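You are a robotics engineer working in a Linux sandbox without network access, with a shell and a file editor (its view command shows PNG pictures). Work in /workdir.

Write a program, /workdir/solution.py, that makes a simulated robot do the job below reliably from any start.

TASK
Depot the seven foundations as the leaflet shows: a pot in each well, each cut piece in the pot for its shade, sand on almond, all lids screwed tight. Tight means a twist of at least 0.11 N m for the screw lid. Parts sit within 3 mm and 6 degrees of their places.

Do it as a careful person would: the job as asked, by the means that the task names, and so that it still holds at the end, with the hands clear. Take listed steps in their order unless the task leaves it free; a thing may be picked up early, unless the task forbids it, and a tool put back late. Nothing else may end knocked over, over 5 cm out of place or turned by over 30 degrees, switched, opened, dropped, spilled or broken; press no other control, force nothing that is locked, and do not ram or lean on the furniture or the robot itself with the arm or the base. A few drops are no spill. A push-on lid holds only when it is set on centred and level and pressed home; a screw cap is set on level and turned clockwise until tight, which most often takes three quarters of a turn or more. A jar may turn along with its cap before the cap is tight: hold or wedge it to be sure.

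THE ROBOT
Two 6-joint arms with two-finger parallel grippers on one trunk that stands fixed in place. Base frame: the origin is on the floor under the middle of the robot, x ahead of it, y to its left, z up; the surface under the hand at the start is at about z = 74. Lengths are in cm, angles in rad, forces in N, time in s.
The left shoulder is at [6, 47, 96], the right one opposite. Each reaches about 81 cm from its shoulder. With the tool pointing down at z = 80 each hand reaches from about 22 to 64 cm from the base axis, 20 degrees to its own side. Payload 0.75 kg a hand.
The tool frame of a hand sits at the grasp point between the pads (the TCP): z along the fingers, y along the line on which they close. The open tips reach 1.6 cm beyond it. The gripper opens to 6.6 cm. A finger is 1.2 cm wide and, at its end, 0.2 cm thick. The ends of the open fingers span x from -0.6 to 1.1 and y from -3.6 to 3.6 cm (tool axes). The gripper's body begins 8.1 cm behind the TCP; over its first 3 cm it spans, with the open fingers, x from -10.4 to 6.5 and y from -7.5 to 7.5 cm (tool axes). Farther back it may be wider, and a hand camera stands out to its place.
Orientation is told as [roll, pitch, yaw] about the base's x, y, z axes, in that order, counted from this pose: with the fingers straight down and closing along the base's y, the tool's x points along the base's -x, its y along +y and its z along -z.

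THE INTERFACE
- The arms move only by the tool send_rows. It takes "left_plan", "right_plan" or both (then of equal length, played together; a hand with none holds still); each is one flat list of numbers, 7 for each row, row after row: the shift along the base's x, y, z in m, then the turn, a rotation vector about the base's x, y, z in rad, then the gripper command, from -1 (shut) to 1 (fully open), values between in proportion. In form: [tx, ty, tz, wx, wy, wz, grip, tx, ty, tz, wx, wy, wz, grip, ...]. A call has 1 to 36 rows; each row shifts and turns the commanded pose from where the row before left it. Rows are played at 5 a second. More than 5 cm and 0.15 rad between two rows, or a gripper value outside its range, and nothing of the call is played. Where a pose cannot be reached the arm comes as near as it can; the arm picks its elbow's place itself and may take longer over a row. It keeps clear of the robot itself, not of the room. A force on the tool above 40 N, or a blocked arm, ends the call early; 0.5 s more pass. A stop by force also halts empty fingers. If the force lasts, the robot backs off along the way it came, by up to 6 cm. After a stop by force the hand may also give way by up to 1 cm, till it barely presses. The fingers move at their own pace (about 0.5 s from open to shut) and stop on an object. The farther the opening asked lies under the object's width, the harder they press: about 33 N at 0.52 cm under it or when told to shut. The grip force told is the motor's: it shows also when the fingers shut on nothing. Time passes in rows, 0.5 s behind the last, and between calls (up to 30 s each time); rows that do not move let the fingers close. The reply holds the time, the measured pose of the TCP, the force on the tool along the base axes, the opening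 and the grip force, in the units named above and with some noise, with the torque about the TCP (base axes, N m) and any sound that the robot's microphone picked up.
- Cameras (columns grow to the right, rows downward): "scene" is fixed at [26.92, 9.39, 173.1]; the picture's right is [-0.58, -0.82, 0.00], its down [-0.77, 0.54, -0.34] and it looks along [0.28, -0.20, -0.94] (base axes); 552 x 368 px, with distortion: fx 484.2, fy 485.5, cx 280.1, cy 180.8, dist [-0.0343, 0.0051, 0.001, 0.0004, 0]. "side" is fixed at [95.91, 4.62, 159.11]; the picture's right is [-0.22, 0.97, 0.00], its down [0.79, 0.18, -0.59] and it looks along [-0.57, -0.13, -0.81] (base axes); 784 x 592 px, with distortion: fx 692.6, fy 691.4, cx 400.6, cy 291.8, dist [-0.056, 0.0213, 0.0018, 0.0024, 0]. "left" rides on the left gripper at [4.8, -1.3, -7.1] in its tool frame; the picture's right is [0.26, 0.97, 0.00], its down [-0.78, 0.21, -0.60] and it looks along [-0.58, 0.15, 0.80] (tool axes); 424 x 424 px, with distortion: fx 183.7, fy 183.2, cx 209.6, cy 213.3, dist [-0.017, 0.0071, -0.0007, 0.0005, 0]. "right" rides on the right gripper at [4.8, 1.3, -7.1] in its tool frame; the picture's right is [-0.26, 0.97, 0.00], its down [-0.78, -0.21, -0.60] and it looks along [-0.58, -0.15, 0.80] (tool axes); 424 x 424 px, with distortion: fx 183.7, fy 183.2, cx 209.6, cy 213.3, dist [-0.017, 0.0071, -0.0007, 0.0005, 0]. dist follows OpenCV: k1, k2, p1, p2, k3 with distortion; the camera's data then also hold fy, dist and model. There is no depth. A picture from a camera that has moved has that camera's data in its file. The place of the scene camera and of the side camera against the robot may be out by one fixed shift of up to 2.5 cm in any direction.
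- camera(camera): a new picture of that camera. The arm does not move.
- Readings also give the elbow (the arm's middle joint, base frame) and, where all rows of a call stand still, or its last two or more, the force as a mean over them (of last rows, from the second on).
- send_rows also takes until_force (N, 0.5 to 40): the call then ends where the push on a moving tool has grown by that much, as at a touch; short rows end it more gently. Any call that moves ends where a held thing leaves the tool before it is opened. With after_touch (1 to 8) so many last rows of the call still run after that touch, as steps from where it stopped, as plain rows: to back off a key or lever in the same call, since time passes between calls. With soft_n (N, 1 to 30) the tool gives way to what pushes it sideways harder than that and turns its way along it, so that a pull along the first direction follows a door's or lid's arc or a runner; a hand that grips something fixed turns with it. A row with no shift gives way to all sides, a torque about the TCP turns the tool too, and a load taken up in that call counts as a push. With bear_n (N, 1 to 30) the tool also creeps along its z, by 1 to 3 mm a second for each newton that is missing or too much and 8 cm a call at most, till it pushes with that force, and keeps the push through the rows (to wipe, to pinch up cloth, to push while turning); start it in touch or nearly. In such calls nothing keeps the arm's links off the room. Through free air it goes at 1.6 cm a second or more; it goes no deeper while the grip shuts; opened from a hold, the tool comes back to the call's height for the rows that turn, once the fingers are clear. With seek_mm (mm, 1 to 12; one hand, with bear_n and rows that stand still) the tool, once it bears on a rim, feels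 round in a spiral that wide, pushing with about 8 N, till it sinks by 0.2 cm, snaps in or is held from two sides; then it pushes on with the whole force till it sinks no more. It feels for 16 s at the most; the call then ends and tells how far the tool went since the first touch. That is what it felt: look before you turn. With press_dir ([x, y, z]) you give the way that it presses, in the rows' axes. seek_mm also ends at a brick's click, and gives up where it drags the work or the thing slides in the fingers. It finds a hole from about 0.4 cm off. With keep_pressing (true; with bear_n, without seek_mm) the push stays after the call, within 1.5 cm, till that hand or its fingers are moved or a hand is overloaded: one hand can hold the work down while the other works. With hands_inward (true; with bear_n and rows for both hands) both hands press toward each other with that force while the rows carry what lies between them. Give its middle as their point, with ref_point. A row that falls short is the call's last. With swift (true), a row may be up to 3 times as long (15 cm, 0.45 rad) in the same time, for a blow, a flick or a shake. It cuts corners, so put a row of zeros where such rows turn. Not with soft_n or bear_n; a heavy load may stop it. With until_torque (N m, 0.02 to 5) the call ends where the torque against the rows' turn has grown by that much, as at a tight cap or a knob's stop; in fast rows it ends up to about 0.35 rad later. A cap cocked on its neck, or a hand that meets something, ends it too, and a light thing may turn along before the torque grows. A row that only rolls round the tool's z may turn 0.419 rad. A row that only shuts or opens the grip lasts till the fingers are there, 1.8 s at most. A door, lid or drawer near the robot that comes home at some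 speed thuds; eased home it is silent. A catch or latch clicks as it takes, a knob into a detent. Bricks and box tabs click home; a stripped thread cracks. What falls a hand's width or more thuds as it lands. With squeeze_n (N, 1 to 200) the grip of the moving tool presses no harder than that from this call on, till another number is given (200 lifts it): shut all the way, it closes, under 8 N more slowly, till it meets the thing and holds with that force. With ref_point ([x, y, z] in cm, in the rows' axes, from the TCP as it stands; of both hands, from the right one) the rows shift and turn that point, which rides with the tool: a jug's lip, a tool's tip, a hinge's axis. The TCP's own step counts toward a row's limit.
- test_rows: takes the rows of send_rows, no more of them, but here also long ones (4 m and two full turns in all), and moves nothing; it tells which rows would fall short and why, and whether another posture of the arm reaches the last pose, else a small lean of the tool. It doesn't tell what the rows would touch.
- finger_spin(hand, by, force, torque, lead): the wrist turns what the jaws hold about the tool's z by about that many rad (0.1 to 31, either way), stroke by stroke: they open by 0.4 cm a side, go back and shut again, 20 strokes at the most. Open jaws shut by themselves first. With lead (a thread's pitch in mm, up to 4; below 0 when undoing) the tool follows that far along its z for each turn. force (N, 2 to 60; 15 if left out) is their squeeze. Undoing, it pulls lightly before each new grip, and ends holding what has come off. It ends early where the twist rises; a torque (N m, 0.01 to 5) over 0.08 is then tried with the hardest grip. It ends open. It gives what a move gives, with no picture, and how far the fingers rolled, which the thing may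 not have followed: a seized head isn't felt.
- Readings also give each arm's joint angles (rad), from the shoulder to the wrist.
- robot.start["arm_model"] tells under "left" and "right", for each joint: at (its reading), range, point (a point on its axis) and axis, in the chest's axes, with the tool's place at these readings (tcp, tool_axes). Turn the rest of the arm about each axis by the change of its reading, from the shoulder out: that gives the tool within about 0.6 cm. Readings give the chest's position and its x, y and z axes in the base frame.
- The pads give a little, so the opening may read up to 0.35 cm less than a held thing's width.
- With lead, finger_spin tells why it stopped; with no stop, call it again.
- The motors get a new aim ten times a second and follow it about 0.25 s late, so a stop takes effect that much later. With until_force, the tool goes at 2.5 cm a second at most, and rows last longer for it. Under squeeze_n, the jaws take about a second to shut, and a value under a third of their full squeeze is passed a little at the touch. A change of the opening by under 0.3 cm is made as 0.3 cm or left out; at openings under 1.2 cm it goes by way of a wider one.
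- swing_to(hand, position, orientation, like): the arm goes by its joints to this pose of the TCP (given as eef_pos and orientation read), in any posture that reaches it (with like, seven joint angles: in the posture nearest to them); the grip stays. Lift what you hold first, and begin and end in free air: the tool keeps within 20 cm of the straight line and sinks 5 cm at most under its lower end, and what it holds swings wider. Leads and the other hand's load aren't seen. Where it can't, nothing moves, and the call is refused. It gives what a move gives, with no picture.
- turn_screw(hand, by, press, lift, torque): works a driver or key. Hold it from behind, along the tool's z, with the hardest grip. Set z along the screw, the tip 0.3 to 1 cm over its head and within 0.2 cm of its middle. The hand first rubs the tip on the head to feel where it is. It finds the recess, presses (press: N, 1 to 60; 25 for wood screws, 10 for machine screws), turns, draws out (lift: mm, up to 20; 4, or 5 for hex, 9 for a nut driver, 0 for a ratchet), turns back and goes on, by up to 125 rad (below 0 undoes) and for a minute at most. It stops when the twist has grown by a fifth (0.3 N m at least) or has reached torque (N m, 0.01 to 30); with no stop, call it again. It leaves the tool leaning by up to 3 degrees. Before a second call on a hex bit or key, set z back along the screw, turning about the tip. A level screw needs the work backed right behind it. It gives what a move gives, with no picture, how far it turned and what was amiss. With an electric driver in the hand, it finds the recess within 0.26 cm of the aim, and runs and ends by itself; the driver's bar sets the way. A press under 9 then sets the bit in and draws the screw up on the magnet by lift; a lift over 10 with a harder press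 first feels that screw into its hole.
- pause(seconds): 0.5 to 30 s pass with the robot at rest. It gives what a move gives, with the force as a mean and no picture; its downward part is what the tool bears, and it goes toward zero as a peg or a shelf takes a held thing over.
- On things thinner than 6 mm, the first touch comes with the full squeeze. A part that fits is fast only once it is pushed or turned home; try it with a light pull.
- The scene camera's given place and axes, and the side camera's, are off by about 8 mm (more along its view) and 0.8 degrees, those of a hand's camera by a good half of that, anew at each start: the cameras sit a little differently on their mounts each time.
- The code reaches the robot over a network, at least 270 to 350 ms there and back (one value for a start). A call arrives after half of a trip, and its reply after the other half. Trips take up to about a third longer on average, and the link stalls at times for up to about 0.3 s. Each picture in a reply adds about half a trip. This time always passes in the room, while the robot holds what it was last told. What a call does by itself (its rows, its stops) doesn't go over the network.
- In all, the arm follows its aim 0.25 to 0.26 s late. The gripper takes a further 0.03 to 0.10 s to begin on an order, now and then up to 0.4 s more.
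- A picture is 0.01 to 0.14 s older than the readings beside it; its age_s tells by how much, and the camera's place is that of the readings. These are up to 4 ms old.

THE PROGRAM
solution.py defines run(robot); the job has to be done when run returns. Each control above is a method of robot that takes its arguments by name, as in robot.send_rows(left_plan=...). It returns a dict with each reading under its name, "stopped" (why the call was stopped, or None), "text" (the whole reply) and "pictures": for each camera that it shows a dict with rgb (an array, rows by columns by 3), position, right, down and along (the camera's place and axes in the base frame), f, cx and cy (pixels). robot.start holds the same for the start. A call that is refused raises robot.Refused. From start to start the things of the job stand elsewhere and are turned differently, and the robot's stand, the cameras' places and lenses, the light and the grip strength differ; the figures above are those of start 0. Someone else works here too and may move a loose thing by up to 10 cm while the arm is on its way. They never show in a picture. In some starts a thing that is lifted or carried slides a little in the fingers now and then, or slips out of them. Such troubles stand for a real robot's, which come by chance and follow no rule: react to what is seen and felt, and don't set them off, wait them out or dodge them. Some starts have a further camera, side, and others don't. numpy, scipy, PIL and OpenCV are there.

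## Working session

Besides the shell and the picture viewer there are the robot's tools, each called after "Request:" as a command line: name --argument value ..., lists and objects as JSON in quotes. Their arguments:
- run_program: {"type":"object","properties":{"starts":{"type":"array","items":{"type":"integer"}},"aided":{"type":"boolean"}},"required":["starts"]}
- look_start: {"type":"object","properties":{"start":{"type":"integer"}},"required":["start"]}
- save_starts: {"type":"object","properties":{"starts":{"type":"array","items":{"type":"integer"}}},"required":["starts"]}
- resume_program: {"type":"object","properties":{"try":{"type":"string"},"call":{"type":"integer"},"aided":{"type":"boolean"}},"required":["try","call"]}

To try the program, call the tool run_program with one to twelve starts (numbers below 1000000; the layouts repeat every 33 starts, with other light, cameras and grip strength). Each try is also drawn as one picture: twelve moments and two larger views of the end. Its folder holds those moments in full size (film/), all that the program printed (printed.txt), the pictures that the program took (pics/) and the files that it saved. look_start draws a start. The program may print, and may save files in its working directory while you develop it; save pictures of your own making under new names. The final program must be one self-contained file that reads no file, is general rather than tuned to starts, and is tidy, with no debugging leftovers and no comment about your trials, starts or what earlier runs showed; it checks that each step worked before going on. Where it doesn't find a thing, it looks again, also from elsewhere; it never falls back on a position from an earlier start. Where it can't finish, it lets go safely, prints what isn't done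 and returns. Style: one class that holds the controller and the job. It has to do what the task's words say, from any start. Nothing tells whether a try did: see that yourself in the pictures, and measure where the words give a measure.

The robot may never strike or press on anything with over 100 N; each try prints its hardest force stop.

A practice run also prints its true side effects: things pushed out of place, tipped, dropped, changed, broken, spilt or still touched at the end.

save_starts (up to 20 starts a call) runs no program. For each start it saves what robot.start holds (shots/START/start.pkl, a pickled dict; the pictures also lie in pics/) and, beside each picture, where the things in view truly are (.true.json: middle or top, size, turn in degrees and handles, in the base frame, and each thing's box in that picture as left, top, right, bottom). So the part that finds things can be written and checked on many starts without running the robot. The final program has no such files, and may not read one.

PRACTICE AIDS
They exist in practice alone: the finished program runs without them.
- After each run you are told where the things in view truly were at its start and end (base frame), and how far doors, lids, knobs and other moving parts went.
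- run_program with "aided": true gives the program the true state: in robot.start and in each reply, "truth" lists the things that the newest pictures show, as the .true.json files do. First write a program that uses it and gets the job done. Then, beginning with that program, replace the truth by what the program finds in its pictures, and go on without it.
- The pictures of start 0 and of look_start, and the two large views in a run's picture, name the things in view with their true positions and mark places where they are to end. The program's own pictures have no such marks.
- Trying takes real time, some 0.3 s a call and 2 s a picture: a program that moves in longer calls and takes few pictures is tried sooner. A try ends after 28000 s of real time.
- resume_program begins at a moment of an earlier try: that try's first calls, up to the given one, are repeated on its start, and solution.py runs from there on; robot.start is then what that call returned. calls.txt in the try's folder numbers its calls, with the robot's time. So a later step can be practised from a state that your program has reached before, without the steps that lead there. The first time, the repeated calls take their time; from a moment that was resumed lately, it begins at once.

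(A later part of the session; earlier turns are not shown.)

```bash
cd /workdir && cat src/z_rec.py mk.sh e12.py dv.py t21.py tl.py tt.py mock.py
```

```text
import pickle, traceback, base64, zlib, copy
KINDS = {k.name: k for k in (POT, LID, PIECE)}
class Rec:
    def __init__(s, robot):
        s.r = robot; s.start = robot.start; s.Refused = robot.Refused; s.log = []; s.n = 0; s.truth = robot.start.get('truth')
    def __getattr__(s, name):
        def call(**kw):
            out = getattr(s.r, name)(**kw); s.n += 1
            s.truth = out.get('truth') or s.truth
            if 'ound' in out.get('text', '') and name != 'camera': print('      SOUND', s.n, [l for l in out['text'].split('\n') if 'ound' in l])
            s.log.append((name, kw, {k: v for k, v in out.items() if k not in ('pictures', 'text')})); return out
        return call
KEEP = {'notes': [], 'ckpt': {}}
def _note(self, label, view, kind=None, frame=None, extra=None):
    small = altered(view, rgb=cv2.imencode('.png', np.clip(view.rgb / self.active.balance if label != 'survey' else view.rgb, 0, 255).round().astype(np.uint8))[1], grey=None, hidden=np.packbits(view.hidden), balance=self.active.balance if label != 'survey' else 1.0,
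                    truth=self.robot.truth, tool=self.tool(self.active), arm=self.active.name, extra=extra, width=self.active.width)
    KEEP['notes'].append((label, small, kind and kind.name, frame, self.robot.n))
class _P(pickle.Pickler):
    def persistent_id(s, o): return next((n for n, k in KINDS.items() if o is k), None)
class _U(pickle.Unpickler):
    def persistent_load(s, n): return KINDS[n]
def _checkpoint(self, label):
    import io; f = io.BytesIO(); _P(f).dump({k: v for k, v in vars(self).items() if k != 'robot'})
    KEEP['ckpt'][label] = (self.robot.n, f.getvalue()); print('== checkpoint', label, self.robot.n)
Depotter.note = _note; Depotter.checkpoint = _checkpoint
def restore(robot):
    import io; d = Depotter.__new__(Depotter); n, state = pickle.loads(zlib.decompress(base64.b64decode(STATE)))
    vars(d).update(_U(io.BytesIO(state)).load()); d.robot = robot; robot.n = n
    return d
np.set_printoptions(precision=2, suppress=True, linewidth=200)
def run(robot):
    rec = Rec(robot); KEEP['truth'] = rec.truth
    import io, contextlib; out = io.StringIO()
    try:
        with contextlib.redirect_stdout(out):
            try: main(rec, KEEP)
            except Exception: traceback.print_exc(file=out)
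    finally:
        open('out.txt', 'w').write(out.getvalue()); print('\n'.join(out.getvalue().split('\n')[-TAIL:]))
        pickle.dump(rec.log, open('log.pkl', 'wb')); pickle.dump(KEEP, open('keep.pkl', 'wb'))
#!/bin/bash
# usage: mk.sh main.py [RUN LABEL] -> practice build (optionally with embedded checkpoint state)
cd /workdir; cat src/a_geo.py src/b_*.py src/c_*.py src/d_*.py $1 src/z_rec.py 2>/dev/null > solution.py
if [ -n "$2" ]; then python - <<P
import pickle,glob,zlib,base64
d=glob.glob('/workdir/runs/$2*')[0]; c=pickle.load(open(d+'/keep.pkl','rb'))['ckpt']['$3']
open('solution.py','a').write('STATE=%r\n'%base64.b64encode(zlib.compress(pickle.dumps(c))).decode()); print('resume',d,'call',c[0])
P
fi
python -c "import ast;ast.parse(open('/workdir/solution.py').read())"; wc -l solution.py


TAIL = 3
def main(robot, keep):
    Depotter(robot).work()
import pickle,time,sys,glob
exec(open('/workdir/src/a_geo.py').read())
for _f in sorted(glob.glob('/workdir/src/[bcd]_*.py')): _src=globals().get('_src','')+open(_f).read()
exec(_src)
from mont import mont
from tr import truth
np.set_printoptions(precision=2,suppress=True,linewidth=220)
def lk(run,name='keep'): return pickle.load(open(glob.glob(f'/workdir/runs/{run}*')[0]+f'/{name}.pkl','rb'))
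def fullview(v):
    if v.rgb.ndim<3: v=altered(v,rgb=cv2.imdecode(v.rgb,1)*v.balance,hidden=np.unpackbits(v.hidden).reshape(424,424))
    rgb=v.rgb.astype(np.float32); return altered(v,rgb=rgb,grey=rgb.mean(2))
def crop(v,P,half=3.0,size=420,gain=1.0,marks=()):
    uv=project(v,np.array(P,float)); w=v.focal[0]*half/((P-v.pose[:3,3])@v.pose[:3,2]); sc=size/2/w
    M=np.array([[sc,0,size/2-uv[0]*sc],[0,sc,size/2-uv[1]*sc]]); im=cv2.warpAffine(v.rgb.astype(np.float32),M,(size,size),flags=cv2.INTER_CUBIC)
    if gain!=1: im=(im-np.median(im.reshape(-1,3),0))*gain+110
    im=np.clip(im,0,255).astype(np.uint8)
    for Q,col in marks:
        for u in (project(v,Q) if Q.shape[-1]==3 else Q): cv2.circle(im,tuple((M@np.r_[u,1]).round().astype(int).tolist()),1,col,-1)
    return im[...,::-1].copy()
def overlay(v,E,T=np.eye(4),sc=3,box=None,reach=2):
    im=cv2.resize(np.clip(v.rgb,0,255).astype(np.uint8),None,fx=sc,fy=sc,interpolation=cv2.INTER_CUBIC)
    pts,pix,nr,seen=edge_pixels(v,T,E); off,ok=find_steps(v.grey,pix,nr,reach,3)
    for u,n,o,k in zip(pix,nr,off,ok):
        a=tuple(((u+.5)*sc-.5).round().astype(int).tolist())
        cv2.circle(im,a,1,(0,255,0) if k else (255,0,0),-1)
        if k: cv2.line(im,a,tuple(((u+n*o*6+.5)*sc-.5).round().astype(int).tolist()),(255,0,255),1)
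    if box: im=im[box[1]*sc:box[3]*sc,box[0]*sc:box[2]*sc]
    return im[...,::-1].copy()
NAMES=['cocoa','chestnut','amber','toffee','honey','almond','sand']
def survey(s,run='012'):
    K=pickle.load(open(f'/workdir/runs/{run}_start{s}/keep.pkl','rb')); T=K['truth']
    org=np.mean([np.array(t['centre'])-(9.6,STICK_Y[NAMES.index(t['name'].split()[1])],0) for t in T if 'cut' in t['name']],0)*(1,1,0)
    for t in T: t['p']=np.array(t.get('centre',t.get('top')))-org
    K['org']=org; K['views']=[fullview(v) for v in K['left']+K['right']]
    return K
from dv import *
o=[]; L=[]
KD={'pot':POT,'lid':LID,'piece':PIECE}
sel=sys.argv[2].split(',') if len(sys.argv)>2 and sys.argv[2] else None
rng=[int(a) for a in sys.argv[3].split(':')] if len(sys.argv)>3 and sys.argv[3] else (0,1e9)
size=int(sys.argv[4]) if len(sys.argv)>4 else 260
for run in sys.argv[1].split(','):
  for label,v,kn,T,n in lk(run)['notes']:
    if not rng[0]<=n<=rng[1] or (sel and not all(s in (label,kn) for s in sel)): continue
    v=fullview(v); L.append(f'{run[-2:]} {label} {n}')
    if T is None or len(sys.argv)>5: o.append(cv2.resize(np.clip(v.rgb,0,255).astype(np.uint8)[...,::-1],(size,size),interpolation=cv2.INTER_AREA)); continue
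    k=KD[kn]; E=k.edges(carry(inv(T),v.pose[:3,3]))
    o.append(crop(v,middle_of(k,T),3.4 if kn!='piece' else 2.6,size,1.2,[(carry(T,E[::3,:3]),(255,0,0))]))
mont(o,'v/a.png',1600//size,labels=L)
from dv import *
Lg=lk(sys.argv[1],'log'); a,b=int(sys.argv[2]),int(sys.argv[3]); off=int(sys.argv[4]) if len(sys.argv)>4 else 0
for i,(name,kw,r) in enumerate(Lg,1+off):
    if a<=i<=b:
        if name=='camera': print(i,'camera'); continue
        arm='left' if 'left_plan' in kw or kw.get('hand')=='left' else 'right'; P=np.array(kw.get(arm+'_plan',[0]*7)).reshape(-1,7)
        print(i,arm[0],len(P),(P[:,:3].sum(0)*100).round(2),'g',P[-1,6].round(2),'t',r['time_s'],r[arm+'_eef_pos'],r[arm+'_orientation'],'F',r[arm+'_ft_force'],'M',r[arm+'_moment'],r[arm+'_gripper_width'],r[arm+'_grip_force'],r['stopped'] or '')
from dv import *
Lg=lk(sys.argv[1],'log'); off=int(sys.argv[2]); keys=sys.argv[3].split(','); last=None
for i,(name,kw,r) in enumerate(Lg,1+off):
    T=r.get('truth')
    if not T: continue
    T=T['things'] if isinstance(T,dict) else T
    s=' '.join(f"{t['name'].split()[1]}{t['centre']} {t['yaw']:.0f}/{t['tilt']}" for t in T if any(k in t['name'] for k in keys) and 45<t['centre'][0]<51 and t['centre'][2]>76.1)
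    if s!=last: print(i,name,r.get('time_s'),s)
    last=s
from dv import *
import os
class Mock:
    def __init__(s):
        s.start=pickle.load(open('shots/0/start.pkl','rb')); s.n=0; s.d=None; s.turned=0
    def send_rows(s,**kw):
        s.n+=1; arm=s.d.left if 'left_plan' in kw else s.d.right; n=arm.name; P=np.array(kw[n+'_plan']).reshape(-1,7)
        assert norm(P[:,:3],axis=1).max()<=0.05 and norm(P[:,3:6],axis=1).max()<=0.15 and len(P)<=36
        s.rows+=len(P)+2.5
        T=arm.aim; q=backward(T)
        if not ((q>JOINT_LOW-.15).all() and (q<JOINT_HIGH+.15).all()) or norm(wrist_of(T))>60.5: print('LIMIT',q,norm(wrist_of(T)))
        w=arm.grip
        if w==0: w=arm.held.kind.width-0.05 if arm.held else 3.65
        s.turned=s.turned+abs(P[:,5].sum()) if arm.grip==0 and not arm.held else (0 if arm.held else s.turned)
        return {n+'_eef_pos':T[:3,3]+arm.shoulder,n+'_orientation':Rotation.from_matrix(T[:3,:3]@DOWN).as_euler('xyz'),n+'_gripper_width':w,'stopped':None,n+'_grip_force':1,n+'_ft_force':[0,0,0],n+'_moment':[0,0,0.2*(s.turned>6.3)]}
class Fake(Depotter):
    def note(s,*a): pass
    def checkpoint(s,*a): pass
    def lag_terms(s,q,side): return np.zeros((6,18))
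    def learn_lag(s,*a): pass
    def look(s,arm): s.robot.pics+=1; return altered(V,pose=s.tool(arm)@arm.mount,fit=Record(matched=0,twist=np.zeros(6)))
    def sight(s,arm,thing): s.look(arm)
    def check_hold(s,arm): return s.look(arm)
    def find_neck(s,v,f,d): return Record(pose=f,share=1,matched=1,twist=np.zeros(6))
    def find_lid(s,arm,g): s.look(arm); return Record(pose=g.copy(),share=1)
    def play(s,arm,path,*a,**k):
        if path:
            pts=hand_points(arm.width)
            r=min(min(s.room(carry(s.tool(arm,q),pts),[t for t in s.things if norm(t.pose[:2,3]-s.tool(arm,q)[:2,3])<2.5+0.6*(t is arm.held)]),s.headroom(carry(s.tool(arm,q),pts))+0.2) for q in path)
            if r<0.15: print('CLOSE',round(r,2),s.tool(arm,path[-1])[:3,3],sys._getframe(1).f_code.co_name,sys._getframe(2).f_code.co_name)
        return super().play(arm,path,*a,**k)
    def prepare(s):
        for arm in s.arms: arm.base=pose(arm.shoulder-ORG)
        s.things+= [Record(kind=k,pose=p,loose=True) for k,p in LAY]
V=survey(34)['views'][0]
if __name__=='__main__':
    if not os.path.exists('lay.pkl'):
        out={}
        for st in (34,40,51,55,62,76,87,94):
            K=survey(st); out[st]=(K['org'],[(k.name,f.pose) for k in (POT,LID) for f in detect(K['views'],k)[:6]])
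        pickle.dump(out,open('lay.pkl','wb'))
    LL=pickle.load(open('lay.pkl','rb'))
    for st in map(int,sys.argv[1:]):
        ORG,L=LL[st]; LAY=[({'pot':POT,'lid':LID}[k],p) for k,p in L]; print('#### start',st,ORG); t=time.time()
        r=Mock(); r.rows=r.pics=0; d=Fake(r); r.d=d; d.work(); print('#### calls',r.n,'pics',r.pics,'s',r.rows/5,'cpu',round(time.time()-t))
```

View /workdir/start0/pics/000_side.png

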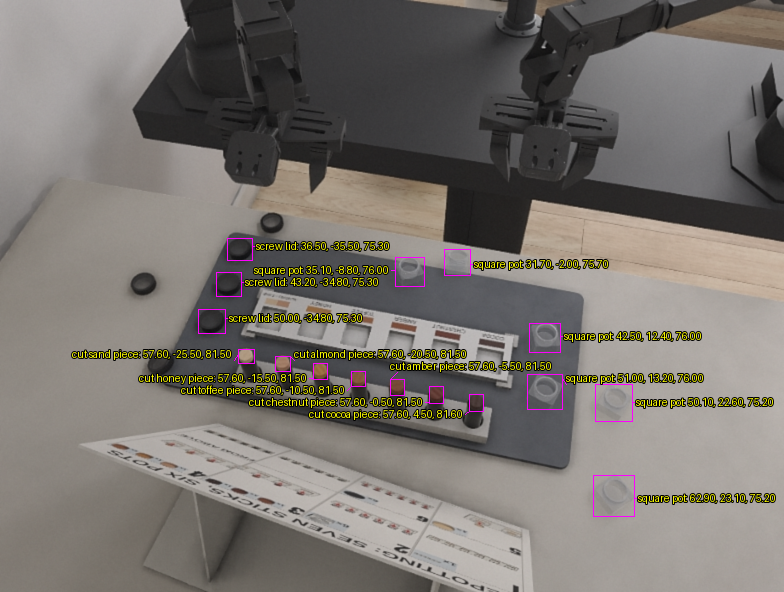

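View /workdir/start0/pics/000_scene.png

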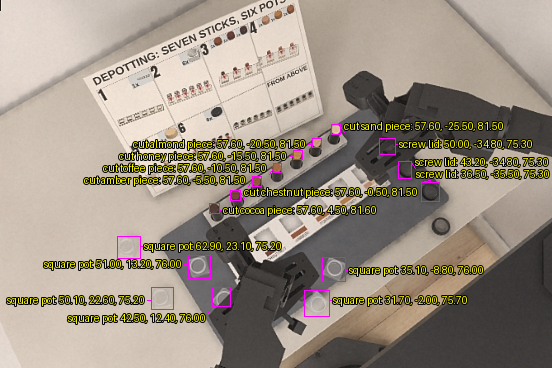

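```bash
cd /workdir && ls runs/020_start34 && cat runs/020_start34/out.txt | cut -c1-200
```

```text
calls.txt
film
film.png
keep.pkl
log.pkl
out.txt
pics
printed.txt
solution.py
left fingers 111 0.99 | 204 0.88; 235 0.85; 270 0.84; 256 0.89; 100 0.86; 63 0.91; 89 0.86; 209 0.89
right fingers 111 0.99 | 244 0.87; 242 0.86; 314 0.91; 240 0.78; 103 0.69; 45 0.63; 80 0.78; 243 0.89
found pot [ 7.6 22.9 74.7] 0 1.74 0.8
found pot [-11.9  -1.   74.8] 0 1.62 0.78
found pot [-14.7  11.9  74.8] 0 1.58 0.75
found pot [-16.5 -20.7  74.5] 15 1.3 0.61
found pot [16.2 33.5 74. ] 0 1.11 0.71
found pot [-9.8 34.  74.1] 0 1.1 0.67
found lid [  1.3 -31.7  74. ] 0 1.74 0.81
found lid [-19.2 -13.9  74. ] 0 1.66 0.77
found lid [ 11.9 -27.4  74.9] 26 1.63 0.81
found lid [  1.1 -22.6  74.9] 0 1.53 0.58
found lid [ -4.8 -24.3  74.9] 0 1.46 0.63
found lid [-9.5 -9.1 74.8] 0 1.33 0.61
== checkpoint ready 35
pick pot right 0 [-16.5 -20.7  74.5] call 35
   sight 1.37 [ 0.06  0.08 -0.11] 114
   grip 3.58 11.0 [ 0.09 -0.    0.05]
   hold 1.1 [-0.01 -0.02 -0.01 -0.   -0.   -0.01] 58 [-0.02  0.07 -0.02]
   inserted [ 0.05 -0.04 -0.06 -0.   -0.   -0.  ]
   neck 0.67 64 [ 0.06 -0.  ]
pick pot right 0 [-11.9  -1.   74.8] call 51
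   sight 1.72 [ 0.06  0.03 -0.02] 202
   grip 3.56 10.6 [ 0.03 -0.02 -0.01]
   hold 1.56 [-0.07 -0.02  0.02  0.   -0.01  0.  ] 119 [ 0.03  0.01 -0.01]
   inserted [-0.06 -0.11  0.02  0.   -0.   -0.  ]
   neck 0.66 63 [-0.04 -0.05]
pick pot right 6 [-14.7  11.9  74.8] call 68
   sight 1.42 [ 0.01  0.01 -0.08] 76
   grip 3.56 11.2 [-0.1  -0.2  -0.16]
   hold 1.37 [-0.07 -0.03 -0.02  0.01  0.    0.01] 0 [0. 0. 0.]
   inserted [ 0.09  0.03 -0.05  0.   -0.   -0.01]
   neck 0.61 59 [0.03 0.04]
pick pot left 24 [ 7.6 22.9 74.7] call 84
   sight 1.69 [ 0.05  0.05 -0.06] 40
   grip 3.56 10.4 [ 0.09 -0.07 -0.06]
   hold 1.25 [-0.07  0.01 -0.06  0.    0.   -0.  ] 9 [-0.01  0.05  0.01]
   inserted [ 0.03 -0.08  0.07 -0.    0.   -0.  ]
   neck 0.48 46 [ 0.   -0.02]
pick pot left 9 [16.2 33.5 74. ] call 103
   sight 1.34 [ 0.09 -0.23 -0.06] 10
   grip 3.58 10.4 [-0.02  0.06  0.08]
   hold 1.4 [-0.09  0.03 -0.02  0.   -0.01 -0.01] 7 [ 0.16 -0.03  0.02]
   inserted [ 0.16  0.   -0.05 -0.   -0.   -0.  ]
   neck 0.7 67 [ 0.05 -0.03]
pick pot left 0 [-9.8 34.  74.1] call 120
   sight 1.46 [ 0.09 -0.01 -0.18] 42
   grip 3.56 11.2 [-0.05  0.04  0.03]
   hold 1.39 [-0.04  0.02 -0.01  0.02 -0.    0.  ] 29 [-0.01  0.06  0.02]
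   inserted [ 0.08  0.03 -0.06 -0.   -0.01 -0.  ]
   neck 0.71 68 [0.02 0.01]
== checkpoint pots 138
pick piece left 15 [ 9.6 15.  81. ] call 138
   sight 0.82 [ 0.03 -0.04  0.03] 23
   grip 1.86 0.0 [-0.02  0.05 -0.35]
   hold 0.47 [ 0.    0.    0.01  0.    0.   -0.  ] 46 [-0.04  0.08  0.09]
   hold 0.55 [-0. -0. -0.  0.  0. -0.] 38 [-0.03  0.02  0.04]
   at [-0.02 -0.05 -0.62] call 154
   piece cocoa 0.72 [ 0.09 -0.1 ] pot [ 0.03 -0.02]
pick piece left 24 [ 9.6 10.  81. ] call 157
   sight 0.99 [ 0.02 -0.01  0.02] 30
   grip 1.72 4.8 [ 0.17 -0.07  0.19]
   hold 0.24 [-0.01 -0.   -0.02  0.   -0.   -0.  ] 46 [-0.02  0.08  0.01]
   hold 1.06 [-0.05  0.01 -0.19 -0.   -0.01  0.  ] 41 [ 0.02  0.01 -0.02]
   at [-0.04  0.04  0.25] call 169
   piece chestnut 0.62 [ 0.06 -0.09] pot [ 0.07 -0.04]
pick piece left 33 [ 9.6  5.  81. ] call 172
   sight 1.01 [ 0.03 -0.01  0.04] 22
   grip 1.8 0.0 [-0.14  0.11 -0.22]
   hold 0.33 [-0.01  0.   -0.03 -0.   -0.    0.  ] 56 [ 0.1   0.11 -0.05]
   hold 0.49 [-0.02  0.   -0.05 -0.   -0.    0.  ] 67 [ 0.06 -0.01 -0.04]
   at [-0.03 -0.05 -0.22] call 183
   piece amber 0.62 [ 0.12 -0.17] pot [ 0.09 -0.07]
pick piece right 24 [ 9.6  0.  81. ] call 186
   sight 1.65 [0.08 0.08 0.09] 24
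   grip 1.92 0.1 [ 0.02  0.02 -0.04]
   hold 1.3 [-0.04 -0.   -0.12 -0.   -0.    0.  ] 40 [-0.06  0.1   0.01]
   hold 1.42 [-0.03  0.   -0.11 -0.   -0.    0.  ] 26 [ 0.02  0.01 -0.03]
   at [-0.02  0.   -0.01] call 198
   piece toffee 0.8 [ 0.05 -0.04] pot [0.04 0.07]
pick piece right 15 [ 9.6 -5.  81. ] call 201
   sight 1.57 [0.1  0.02 0.06] 29
   grip 1.84 0.0 [-0.    0.03 -0.11]
   hold 1.55 [-0.03  0.   -0.06 -0.    0.    0.  ] 50 [-0.06 -0.01  0.13]
   hold 1.58 [-0.03 -0.01 -0.06  0.   -0.   -0.  ] 42 [-0.02  0.01  0.07]
   at [ 0.06 -0.02 -0.31] call 213
   piece honey 0.75 [ 0.09 -0.07] pot [-0.06  0.02]
pick piece right 9 [  9.6 -10.   81. ] call 216
   sight 1.51 [0.04 0.05 0.01] 28
   grip 1.72 2.1 [-0.02  0.04  0.03]
   hold 1.11 [-0.02 -0.   -0.08 -0.   -0.    0.  ] 52 [-0.05  0.08  0.02]
   hold 1.11 [-0.02 -0.   -0.07 -0.   -0.    0.  ] 47 [-0.01  0.02 -0.01]
   at [ 0.04  0.03 -0.17] call 229
   piece almond 0.78 [-0.01  0.07] pot [0.08 0.02]
pick piece right 0 [  9.6 -15.   81. ] call 232
   sight 1.49 [ 0.05 -0.03  0.  ] 59
   grip 1.72 4.4 [0.1  0.04 0.33]
   hold 1.02 [-0.02 -0.   -0.03 -0.   -0.    0.  ] 73 [-0.05  0.1   0.  ]
   hold 0.82 [-0.01 -0.01 -0.03  0.   -0.    0.  ] 58 [ 0.   -0.   -0.01]
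   at [-0.01  0.05 -0.04] call 243
   piece sand 0.9 [-0.2   0.06] pot [0.07 0.04]
== checkpoint pieces 246
relay [-12.3   6.   74.8] 33.0
pick lid right 0 [-9.5 -9.1 74.8] call 246
   sight 0.22 [-0.2  -0.51  0.03] 150
LOST lid  [-9.32 -8.94 79.74] call 248
search lid right
found lid [-11.6 -14.3  74.8] 0 1.41 0.7
relay [-12.3   6.   74.8] 36.0
pick lid right 0 [-19.2 -13.9  74. ] call 258
   sight 1.55 [-0.    0.05  0.03] 146
   grip 3.64 11.0 [-0.02 -0.06 -0.03]
   hold 1.55 [-0.01 -0.01 -0.01 -0.   -0.02 -0.  ] 9 [-0.02 -0.   -0.  ]
pick lid left 0 [-12.2   6.1  74.8] call 270
   sight 1.52 [-0.04  0.08  0.07] 122
   grip 3.64 10.6 [-0.05  0.06 -0.02]
   hold 1.52 [ 0.04  0.   -0.07  0.   -0.01  0.  ] 92 [-0.03 -0.01  0.  ]
   hold 1.63 [ 0.03 -0.   -0.04  0.   -0.02  0.  ] 80 [-0.   -0.01 -0.03]
   hover [ 0.02 -0.02  0.18] pot [ 0.02 -0.03] call 293
   down [-0.06  0.07 -0.13  0.    0.    0.  ] [2.2, -2.6, 3.7]
   rest 0.79 [-0.04  0.03 -0.33 -0.    0.  ]
== checkpoint lid16 297
   strokes left 0 1.7999999999999996 call 297
      0.6:0.03 [-0.04 -0.01 -0.06  0.01] [-8.  7.  3.]
      1.2:0.02 [-0.02  0.02 -0.07  0.01] [-8.  7.  4.]
      1.8:0.04 [ 0.01  0.06 -0.1   0.01] [-0. -0.  6.]
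      2.4:0.05 [ 0.06  0.06 -0.1   0.01] [-1.  1.  7.]
      3.0:0.00 [ 0.11  0.05 -0.06  0.01] [ 2. -2. -3.]
      3.6:0.04 [ 0.14  0.03 -0.07  0.01] [ 4. -4. -2.]
      4.2:0.04 [ 0.06 -0.07  0.1   0.01] [-7.  6.  4.]
      4.8:0.04 [ 0.07 -0.04  0.1   0.  ] [-9.  8.  5.]
      5.4:0.07 [ 0.1  -0.03  0.09  0.01] [ 2. -3.  7.]
      6.0:0.15 [ 0.13 -0.02  0.12  0.02] [ 2. -2.  4.]
      6.6:0.21 [ 0.04 -0.1   0.08  0.03] [ 6. -7. -0.]
   screwed 0.73 0.021278222102409927 2 call 320
pick lid right 21 [-11.6 -14.3  74.8] call 320
   sight 1.6 [-0.04  0.03  0.11] 131
   grip 3.62 11.2 [ 0.01 -0.09 -0.1 ]
   hold 1.69 [-0.04  0.    0.    0.   -0.01 -0.  ] 36 [0.04 0.02 0.03]
   hold 1.39 [-0.04  0.    0.01  0.   -0.03 -0.  ] 35 [-0.02  0.01 -0.01]
   hover [0.06 0.07 0.26] pot [ 0.05 -0.06] call 343
   down [ 0.02  0.03 -0.2  -0.01  0.    0.  ] [-8.8, -10.2, 3.5]
   rest 0.89 [ 0.05  0.   -0.39  0.   -0.01]
== checkpoint lid9 347
   strokes left 9 1.1999999999999997 call 347
      0.6:0.03 [ 0.05 -0.04  0.06  0.01] [  9. -10.  -0.]
      1.2:-0.03 [ 0.07 -0.05  0.08  0.  ] [ 2. -3. -1.]
      1.8:0.03 [ 0.04 -0.02  0.08  0.01] [-8.  9.  3.]
      2.4:0.01 [ 0.11 -0.03  0.07  0.01] [-12.  11.   5.]
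      3.0:0.02 [ 0.07 -0.04  0.14  0.01] [  8. -10.   0.]
      3.6:0.02 [ 0.09 -0.04  0.17  0.01] [ 7. -8.  0.]
      4.2:0.02 [ 0.11 -0.03  0.16  0.01] [-8.  8.  5.]
      4.8:0.08 [ 0.15 -0.05  0.18  0.01] [-10.   9.   6.]
      5.4:-0.03 [ 0.02  0.03 -0.01  0.  ] [  8. -11.   0.]
      6.0:0.07 [0.05 0.02 0.   0.01] [ 5. -7.  1.]
      6.6:0.10 [ 0.06 -0.   -0.05  0.01] [-9.  9.  3.]
      7.2:0.20 [ 0.15  0.11 -0.14  0.03] [-11.   9.   2.]
      7.8:0.22 [ 0.11  0.02 -0.09  0.02] [  9. -10.   1.]
   screwed 0.81 0.07672320364086715 2 call 384
pick lid right 9 [  1.1 -22.6  74.9] call 384
   sight 1.42 [ 0.06 -0.05 -0.05] 50
   grip 3.64 10.4 [ 0.04 -0.07 -0.02]
   hold 1.49 [-0.04 -0.01  0.07 -0.   -0.03 -0.  ] 36 [0.04 0.04 0.02]
   hold 1.37 [-0.03 -0.01  0.06 -0.   -0.02  0.  ] 90 [ 0.05  0.03 -0.07]
   hover [-0.05  0.03 -0.04] pot [ 0.09 -0.06] call 407
   down [-0.06  0.01 -0.18  0.    0.    0.  ] [-6.7, -6.4, 4.6]
   rest 0.8 [ 0.04 -0.07 -0.37 -0.    0.  ]
== checkpoint lid3 411
   strokes right 15 0.8999999999999999 call 411
      0.6:-0.02 [0.01 0.16 0.01 0.  ] [9. 8. 0.]
      1.2:-0.04 [ 0.06  0.09  0.01 -0.  ] [-7. -8.  2.]
      1.8:0.06 [0.08 0.01 0.01 0.  ] [ -7. -10.   4.]
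      2.4:-0.02 [0.02 0.14 0.03 0.  ] [8. 7. 0.]
      3.0:0.01 [0.01 0.11 0.03 0.01] [-7. -9.  3.]
      3.6:0.02 [-0.02  0.08  0.02  0.  ] [ -8. -10.   4.]
      4.2:0.00 [-0.    0.05  0.07 -0.  ] [6. 6. 3.]
      4.8:-0.04 [-0.05  0.1   0.04  0.  ] [ -8. -10.   4.]
      5.4:-0.00 [-0.07  0.18  0.06  0.  ] [ -9. -11.   4.]
      6.0:-0.00 [0.01 0.08 0.04 0.01] [7. 7. 2.]
      6.6:0.15 [0.12 0.19 0.03 0.02] [-3. -4.  2.]
      7.2:0.07 [-0.05  0.1  -0.04  0.01] [ -8. -10.   1.]
      7.8:0.15 [ 0.04  0.21 -0.06  0.03] [10. 10. -0.]
      8.4:0.13 [-0.05  0.09 -0.14  0.02] [-8. -9.  2.]
      9.0:0.10 [-0.23  0.11 -0.16  0.02] [ -8. -11.   1.]
      9.6:0.19 [ 0.05  0.26 -0.12  0.02] [10. 10. -2.]
      10.2:0.17 [ 0.04  0.13 -0.13  0.02] [-6. -7.  1.]
   screwed 0.86 0.027772455277386143 2 call 462
pick lid right 0 [ -4.8 -24.3  74.9] call 462
   sight 1.36 [ 0.03 -0.09 -0.08] 57
   grip 3.66 10.6 [-0.04  0.04  0.01]
   hold 1.54 [-0.   -0.01  0.04 -0.   -0.03 -0.  ] 109 [ 0.01  0.02 -0.11]
   hold 1.65 [ 0.   -0.01  0.02 -0.   -0.01  0.  ] 95 [-0.01  0.03 -0.03]
   hover [0.04 0.03 0.  ] pot [0.04 0.04] call 475
   down [ 0.13  0.1   0.08 -0.   -0.    0.  ] [3.5, 3.4, 4.7]
   rest 0.9 [ 0.01  0.03 -0.3   0.01 -0.01]
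== checkpoint lid-3 479
   strokes right 0 1.7999999999999996 call 479
      0.6:-0.00 [ 0.01  0.01 -0.09  0.  ] [-4. -3.  4.]
      1.2:0.02 [-0.01  0.01 -0.07  0.01] [-7. -7.  0.]
      1.8:0.07 [-0.    0.02 -0.06  0.  ] [-6. -5.  2.]
      2.4:-0.00 [ 0.01  0.02 -0.12  0.01] [9. 7. 7.]
      3.0:0.01 [-0.03  0.01 -0.08  0.  ] [10. 11. -2.]
      3.6:0.03 [-0.01  0.04 -0.08  0.  ] [ 9.  9. -1.]
      4.2:0.02 [-0.01 -0.07 -0.06  0.  ] [-1. -2.  2.]
      4.8:0.07 [-0.    0.02 -0.06  0.  ] [-8. -8.  2.]
      5.4:0.04 [ 0.04  0.05 -0.13  0.01] [1. 1. 6.]
      6.0:0.10 [ 0.01  0.08 -0.12  0.02] [4. 3. 5.]
      6.6:0.21 [-0.11  0.03 -0.29  0.02] [14. 12. -5.]
      7.2:0.08 [-0.35  0.51 -0.16  0.02] [ 4.  5. -4.]
      7.8:0.11 [-0.01  0.06 -0.05  0.01] [3. 3. 4.]
      8.4:0.19 [-0.02  0.04 -0.17  0.02] [-6. -5.  1.]
      9.0:0.21 [-0.03  0.02 -0.2   0.02] [-1. -2.  2.]
   screwed 0.9 0.08520316916590787 2 call 515
pick lid right 3 [ 11.9 -27.4  74.9] call 515
   sight 1.34 [ 0.19 -0.31 -0.09] 25
   grip 3.72 10.4 [-0.05 -0.01  0.06]
   hold 0.89 [-0.12 -0.05 -0.06 -0.    0.02  0.  ] 97 [-0.02  0.04 -0.05]
   hold 0.81 [-0.11 -0.03 -0.   -0.    0.03 -0.  ] 92 [0.   0.01 0.  ]
   hover [-0.02 -0.03  0.03] pot [ 0.01 -0.01] call 528
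   down [ 0.07 -0.01  0.19  0.   -0.01  0.01] [-2.2, -1.6, 6.1]
   rest 0.2 [ 0.03 -0.02 -0.44 -0.    0.  ]
== checkpoint lid-9 532
   strokes right 0 1.7999999999999996 call 532
      0.6:0.16 [0.5  0.67 0.34 0.02] [6. 6. 3.]
      1.2:0.11 [0.79 0.04 0.4  0.01] [-1. -2.  4.]
      1.8:0.13 [ 0.87 -0.62  0.02  0.  ] [8. 2. 5.]
      2.4:0.24 [ 0.68 -0.88 -0.1   0.01] [ 1. -4.  5.]
      3.0:0.29 [ 0.49 -1.07 -0.24  0.02] [ -8. -11.   8.]
   screwed 0.23 0.12320686805711034 2 call 546
pick lid right 0 [  1.3 -31.7  74. ] call 546
   sight 1.68 [ 0.02 -0.07  0.07] 28
   grip 3.68 10.3 [ 0.04 -0.01  0.06]
   hold 1.69 [-0.    0.   -0.04 -0.   -0.02  0.  ] 89 [0.11 0.1  0.03]
   hold 1.65 [-0.01 -0.   -0.03 -0.   -0.03  0.  ] 85 [-0.01  0.02 -0.  ]
   hover [ 0.03 -0.01  0.04] pot [0.03 0.01] call 557
   down [-0.03 -0.05 -0.1  -0.    0.    0.  ] [-3.4, -1.4, 1.2]
   rest 0.89 [-0.01 -0.02 -0.35  0.01  0.  ]
== checkpoint lid-16 561
   strokes right 0 1.7999999999999996 call 561
      0.6:-0.01 [ 0.07  0.18 -0.01 -0.  ] [-3. -0.  5.]
      1.2:0.03 [ 0.12  0.16 -0.03  0.01] [-7. -4.  5.]
      1.8:0.03 [ 0.15  0.1  -0.01  0.  ] [1. 2. 7.]
      2.4:0.01 [ 0.18  0.07 -0.09  0.  ] [4. 3. 8.]
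      3.0:-0.00 [ 0.12  0.01 -0.07 -0.  ] [ 9.  5. -1.]
      3.6:-0.02 [ 0.09 -0.01 -0.1   0.01] [3. 2. 7.]
      4.2:0.08 [0.08 0.08 0.1  0.  ] [-2. -1.  7.]
      4.8:0.03 [0.09 0.1  0.09 0.  ] [-5. -2.  8.]
      5.4:-0.01 [ 0.09  0.11  0.08 -0.  ] [-2. -1.  8.]
      6.0:0.03 [0.07 0.14 0.09 0.01] [-4. -2.  8.]
      6.6:0.29 [ 0.32 -0.07  0.09  0.02] [ 1. -1. 10.]
      7.2:0.23 [ 0.54 -1.12  0.09  0.  ] [-2. -6. 14.]
   screwed 0.89 -0.019802429419797818 2 call 585
[(True, 1, True, True), (True, 1, True, True), (True, 1, True, True), (True, 1, True, True), (True, 1, True, True), (True, 2, True, True)]
```

```bash
cd /workdir && python t21.py 020_start34 "" 510:562 320 && cat runs/020_start34/printed.txt | cut -c1-1500; python tl.py 020_start34 515 546 | cut -c1-220
```

```text
   screwed 0.89 -0.019802429419797818 2 call 585
[(True, 1, True, True), (True, 1, True, True), (True, 1, True, True), (True, 1, True, True), (True, 1, True, True), (True, 2, True, True)]

515 camera
516 r 36 [ 11.87 -25.6   -3.04] g 1.0 t 991.6 [60.34, -33.57, 80.38] [0.354, 0.173, 0.002] F [1.3, 1.2, 3.0] M [-0.02, 0.14, 0.01] 6.6 0.1 
517 r 5 [ 0.04  0.   -1.07] g 1.0 t 993.4 [60.23, -33.62, 79.12] [0.353, 0.18, 0.0] F [-4.9, -0.9, 1.8] M [-0.06, 0.13, 0.05] 6.6 0.1 
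518 camera
519 r 10 [-0.28  0.89 -2.3 ] g 0.55 t 996.8 [59.91, -32.89, 76.93] [-0.018, -0.063, 0.003] F [-2.8, -1.0, 1.2] M [0.01, 0.14, -0.06] 5.06 0.1 
520 r 3 [ 0.32 -0.2   0.65] g 0.55 t 998.3 [60.0, -33.0, 76.76] [-0.021, -0.071, -0.006] F [6.9, 2.5, -1.6] M [0.05, 0.06, -0.01] 5.06 0.1 
521 r 2 [0.09 0.05 0.06] g -1.0 t 999.7 [60.03, -33.01, 76.76] [-0.021, -0.073, -0.002] F [-2.0, -0.6, -0.5] M [0.07, -0.11, 0.02] 3.72 10.4 
522 r 4 [0.28 0.04 2.87] g -1.0 t 1001.3 [60.04, -33.05, 78.42] [-0.023, -0.073, -0.002] F [2.5, 0.8, -4.3] M [0.14, -0.16, 0.03] 3.72 10.7 
523 r 12 [-12.35  18.75   2.42] g -1.0 t 1004.6 [48.13, -14.77, 81.23] [-0.023, -0.065, 0.775] F [-0.8, -0.3, -3.1] M [0.08, -0.17, 0.05] 3.72 10.1 
524 camera
525 r 4 [-0.35 -0.16 -2.46] g -1.0 t 1006.8 [48.22, -14.41, 80.57] [-0.03, -0.089, 0.773] F [1.9, 0.9, 2.2] M [-0.1, 0.2, 0.01] 3.72 10.8 
526 camera
527 r 4 [ 0.02 -0.37 -0.65] g -1.0 t 1009.0 [48.13, -14.64, 79.9] [-0.03, -0.081, 0.773] F [-0.2, 0.4, 2.2] M [-0.03, -0.02, 0.02] 3.72 9.8 
528 r 3 [0.1  0.28 0.83] g -1.0 t 1010.4 [48.07, -14.66, 79.89] [-0.028, -0.077, 0.775] F [4.2, 2.9, 0.1] M [-0.13, 0.15, 0.0] 3.72 9.9 
529 r 6 [-0.29 -0.28 -1.47] g -1.0 t 1012.6 [48.04, -14.73, 79.6] [-0.031, -0.073, 0.779] F [-2.2, -1.6, 6.1] M [-0.12, 0.13, 0.04] 3.72 10.2 
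530 r 1 [0. 0. 0.] g 0.36 t 1014.2 [48.02, -14.76, 79.6] [-0.03, -0.072, 0.78] F [-3.3, -2.2, -0.1] M [0.07, -0.2, 0.01] 4.52 0.0 
531 r 4 [0.48 0.3  4.  ] g 0.36 t 1015.9 [47.96, -14.86, 81.37] [-0.03, -0.065, 0.78] F [0.4, -0.1, -4.4] M [0.13, -0.11, -0.01] 4.52 0.0 
532 camera
533 r 23 [-0.34 -0.07 -2.1 ] g 0.48 t 1022.4 [47.86, -14.82, 80.83] [-0.004, 0.035, 2.426] F [-4.6, -3.2, 0.8] M [-0.05, -0.05, 0.0] 4.92 0.0 
534 camera
535 r 4 [ 0.3  -0.07 -1.51] g 0.48 t 1024.6 [48.05, -14.88, 79.38] [0.007, 0.021, 2.417] F [-7.2, -5.2, 2.2] M [-0.18, 0.1, 0.01] 4.92 0.1 
536 r 3 [-0.05  0.23  0.63] g 0.48 t 1026.1 [48.03, -14.7, 79.46] [0.004, 0.014, 2.415] F [-5.4, -3.6, -1.3] M [0.08, -0.17, 0.01] 4.92 0.0 
537 r 2 [-0.03 -0.05 -0.01] g -1.0 t 1027.3 [48.05, -14.68, 79.51] [0.002, 0.014, 2.419] F [-2.2, -0.7, 0.3] M [-0.01, -0.04, 0.05] 3.0 0.1 
538 r 6 [-0.21 -0.01 -0.97] g -1.0 t 1029.9 [48.5, -14.07, 79.66] [-0.04, 0.01, 1.843] F [6.2, 5.5, 3.4] M [0.09, -0.1, 0.16] 0.42 12.1 
539 r 6 [ 0.22 -0.21  0.01] g -1.0 t 1032.5 [48.83, -14.71, 79.69] [-0.036, -0.009, 1.23] F [-1.0, -2.4, 4.1] M [0.21, -0.2, 0.12] 0.44 10.6 
540 r 6 [-0.36  0.04 -0.26] g -1.0 t 1035.0 [48.94, -15.4, 79.29] [-0.033, -0.019, 0.626] F [7.8, 1.9, 5.1] M [-0.11, 0.09, 0.12] 0.48 10.0 
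541 r 6 [ 0.01  0.   -0.03] g -1.0 t 1037.6 [48.77, -15.69, 79.14] [-0.025, -0.024, 0.037] F [1.1, -3.8, 5.4] M [-0.14, -0.07, 0.24] 0.56 11.9 
542 r 6 [ 0.04 -0.   -0.06] g -1.0 t 1040.2 [48.57, -15.92, 78.97] [-0.023, -0.03, -0.555] F [-8.5, -11.1, 7.7] M [0.03, -0.02, 0.29] 0.94 12.7 
543 r 2 [ 0.87 -1.04  0.8 ] g 0.48 t 1041.5 [48.5, -15.73, 78.98] [-0.021, -0.032, -0.554] F [-3.9, -2.8, 0.5] M [0.1, -0.1, 0.02] 4.94 0.0 
544 r 4 [0.12 0.32 2.84] g 0.48 t 1043.2 [48.6, -15.66, 80.71] [-0.024, -0.031, -0.555] F [0.8, -0.1, -4.2] M [0.14, -0.13, -0.03] 4.94 0.0 
545 r 17 [-0.72  0.95  0.37] g 0.48 t 1047.4 [47.96, -14.78, 81.45] [-0.023, -0.009, 0.625] F [2.9, 0.6, -2.7] M [0.14, -0.13, -0.01] 4.94 0.0 
546 camera
```

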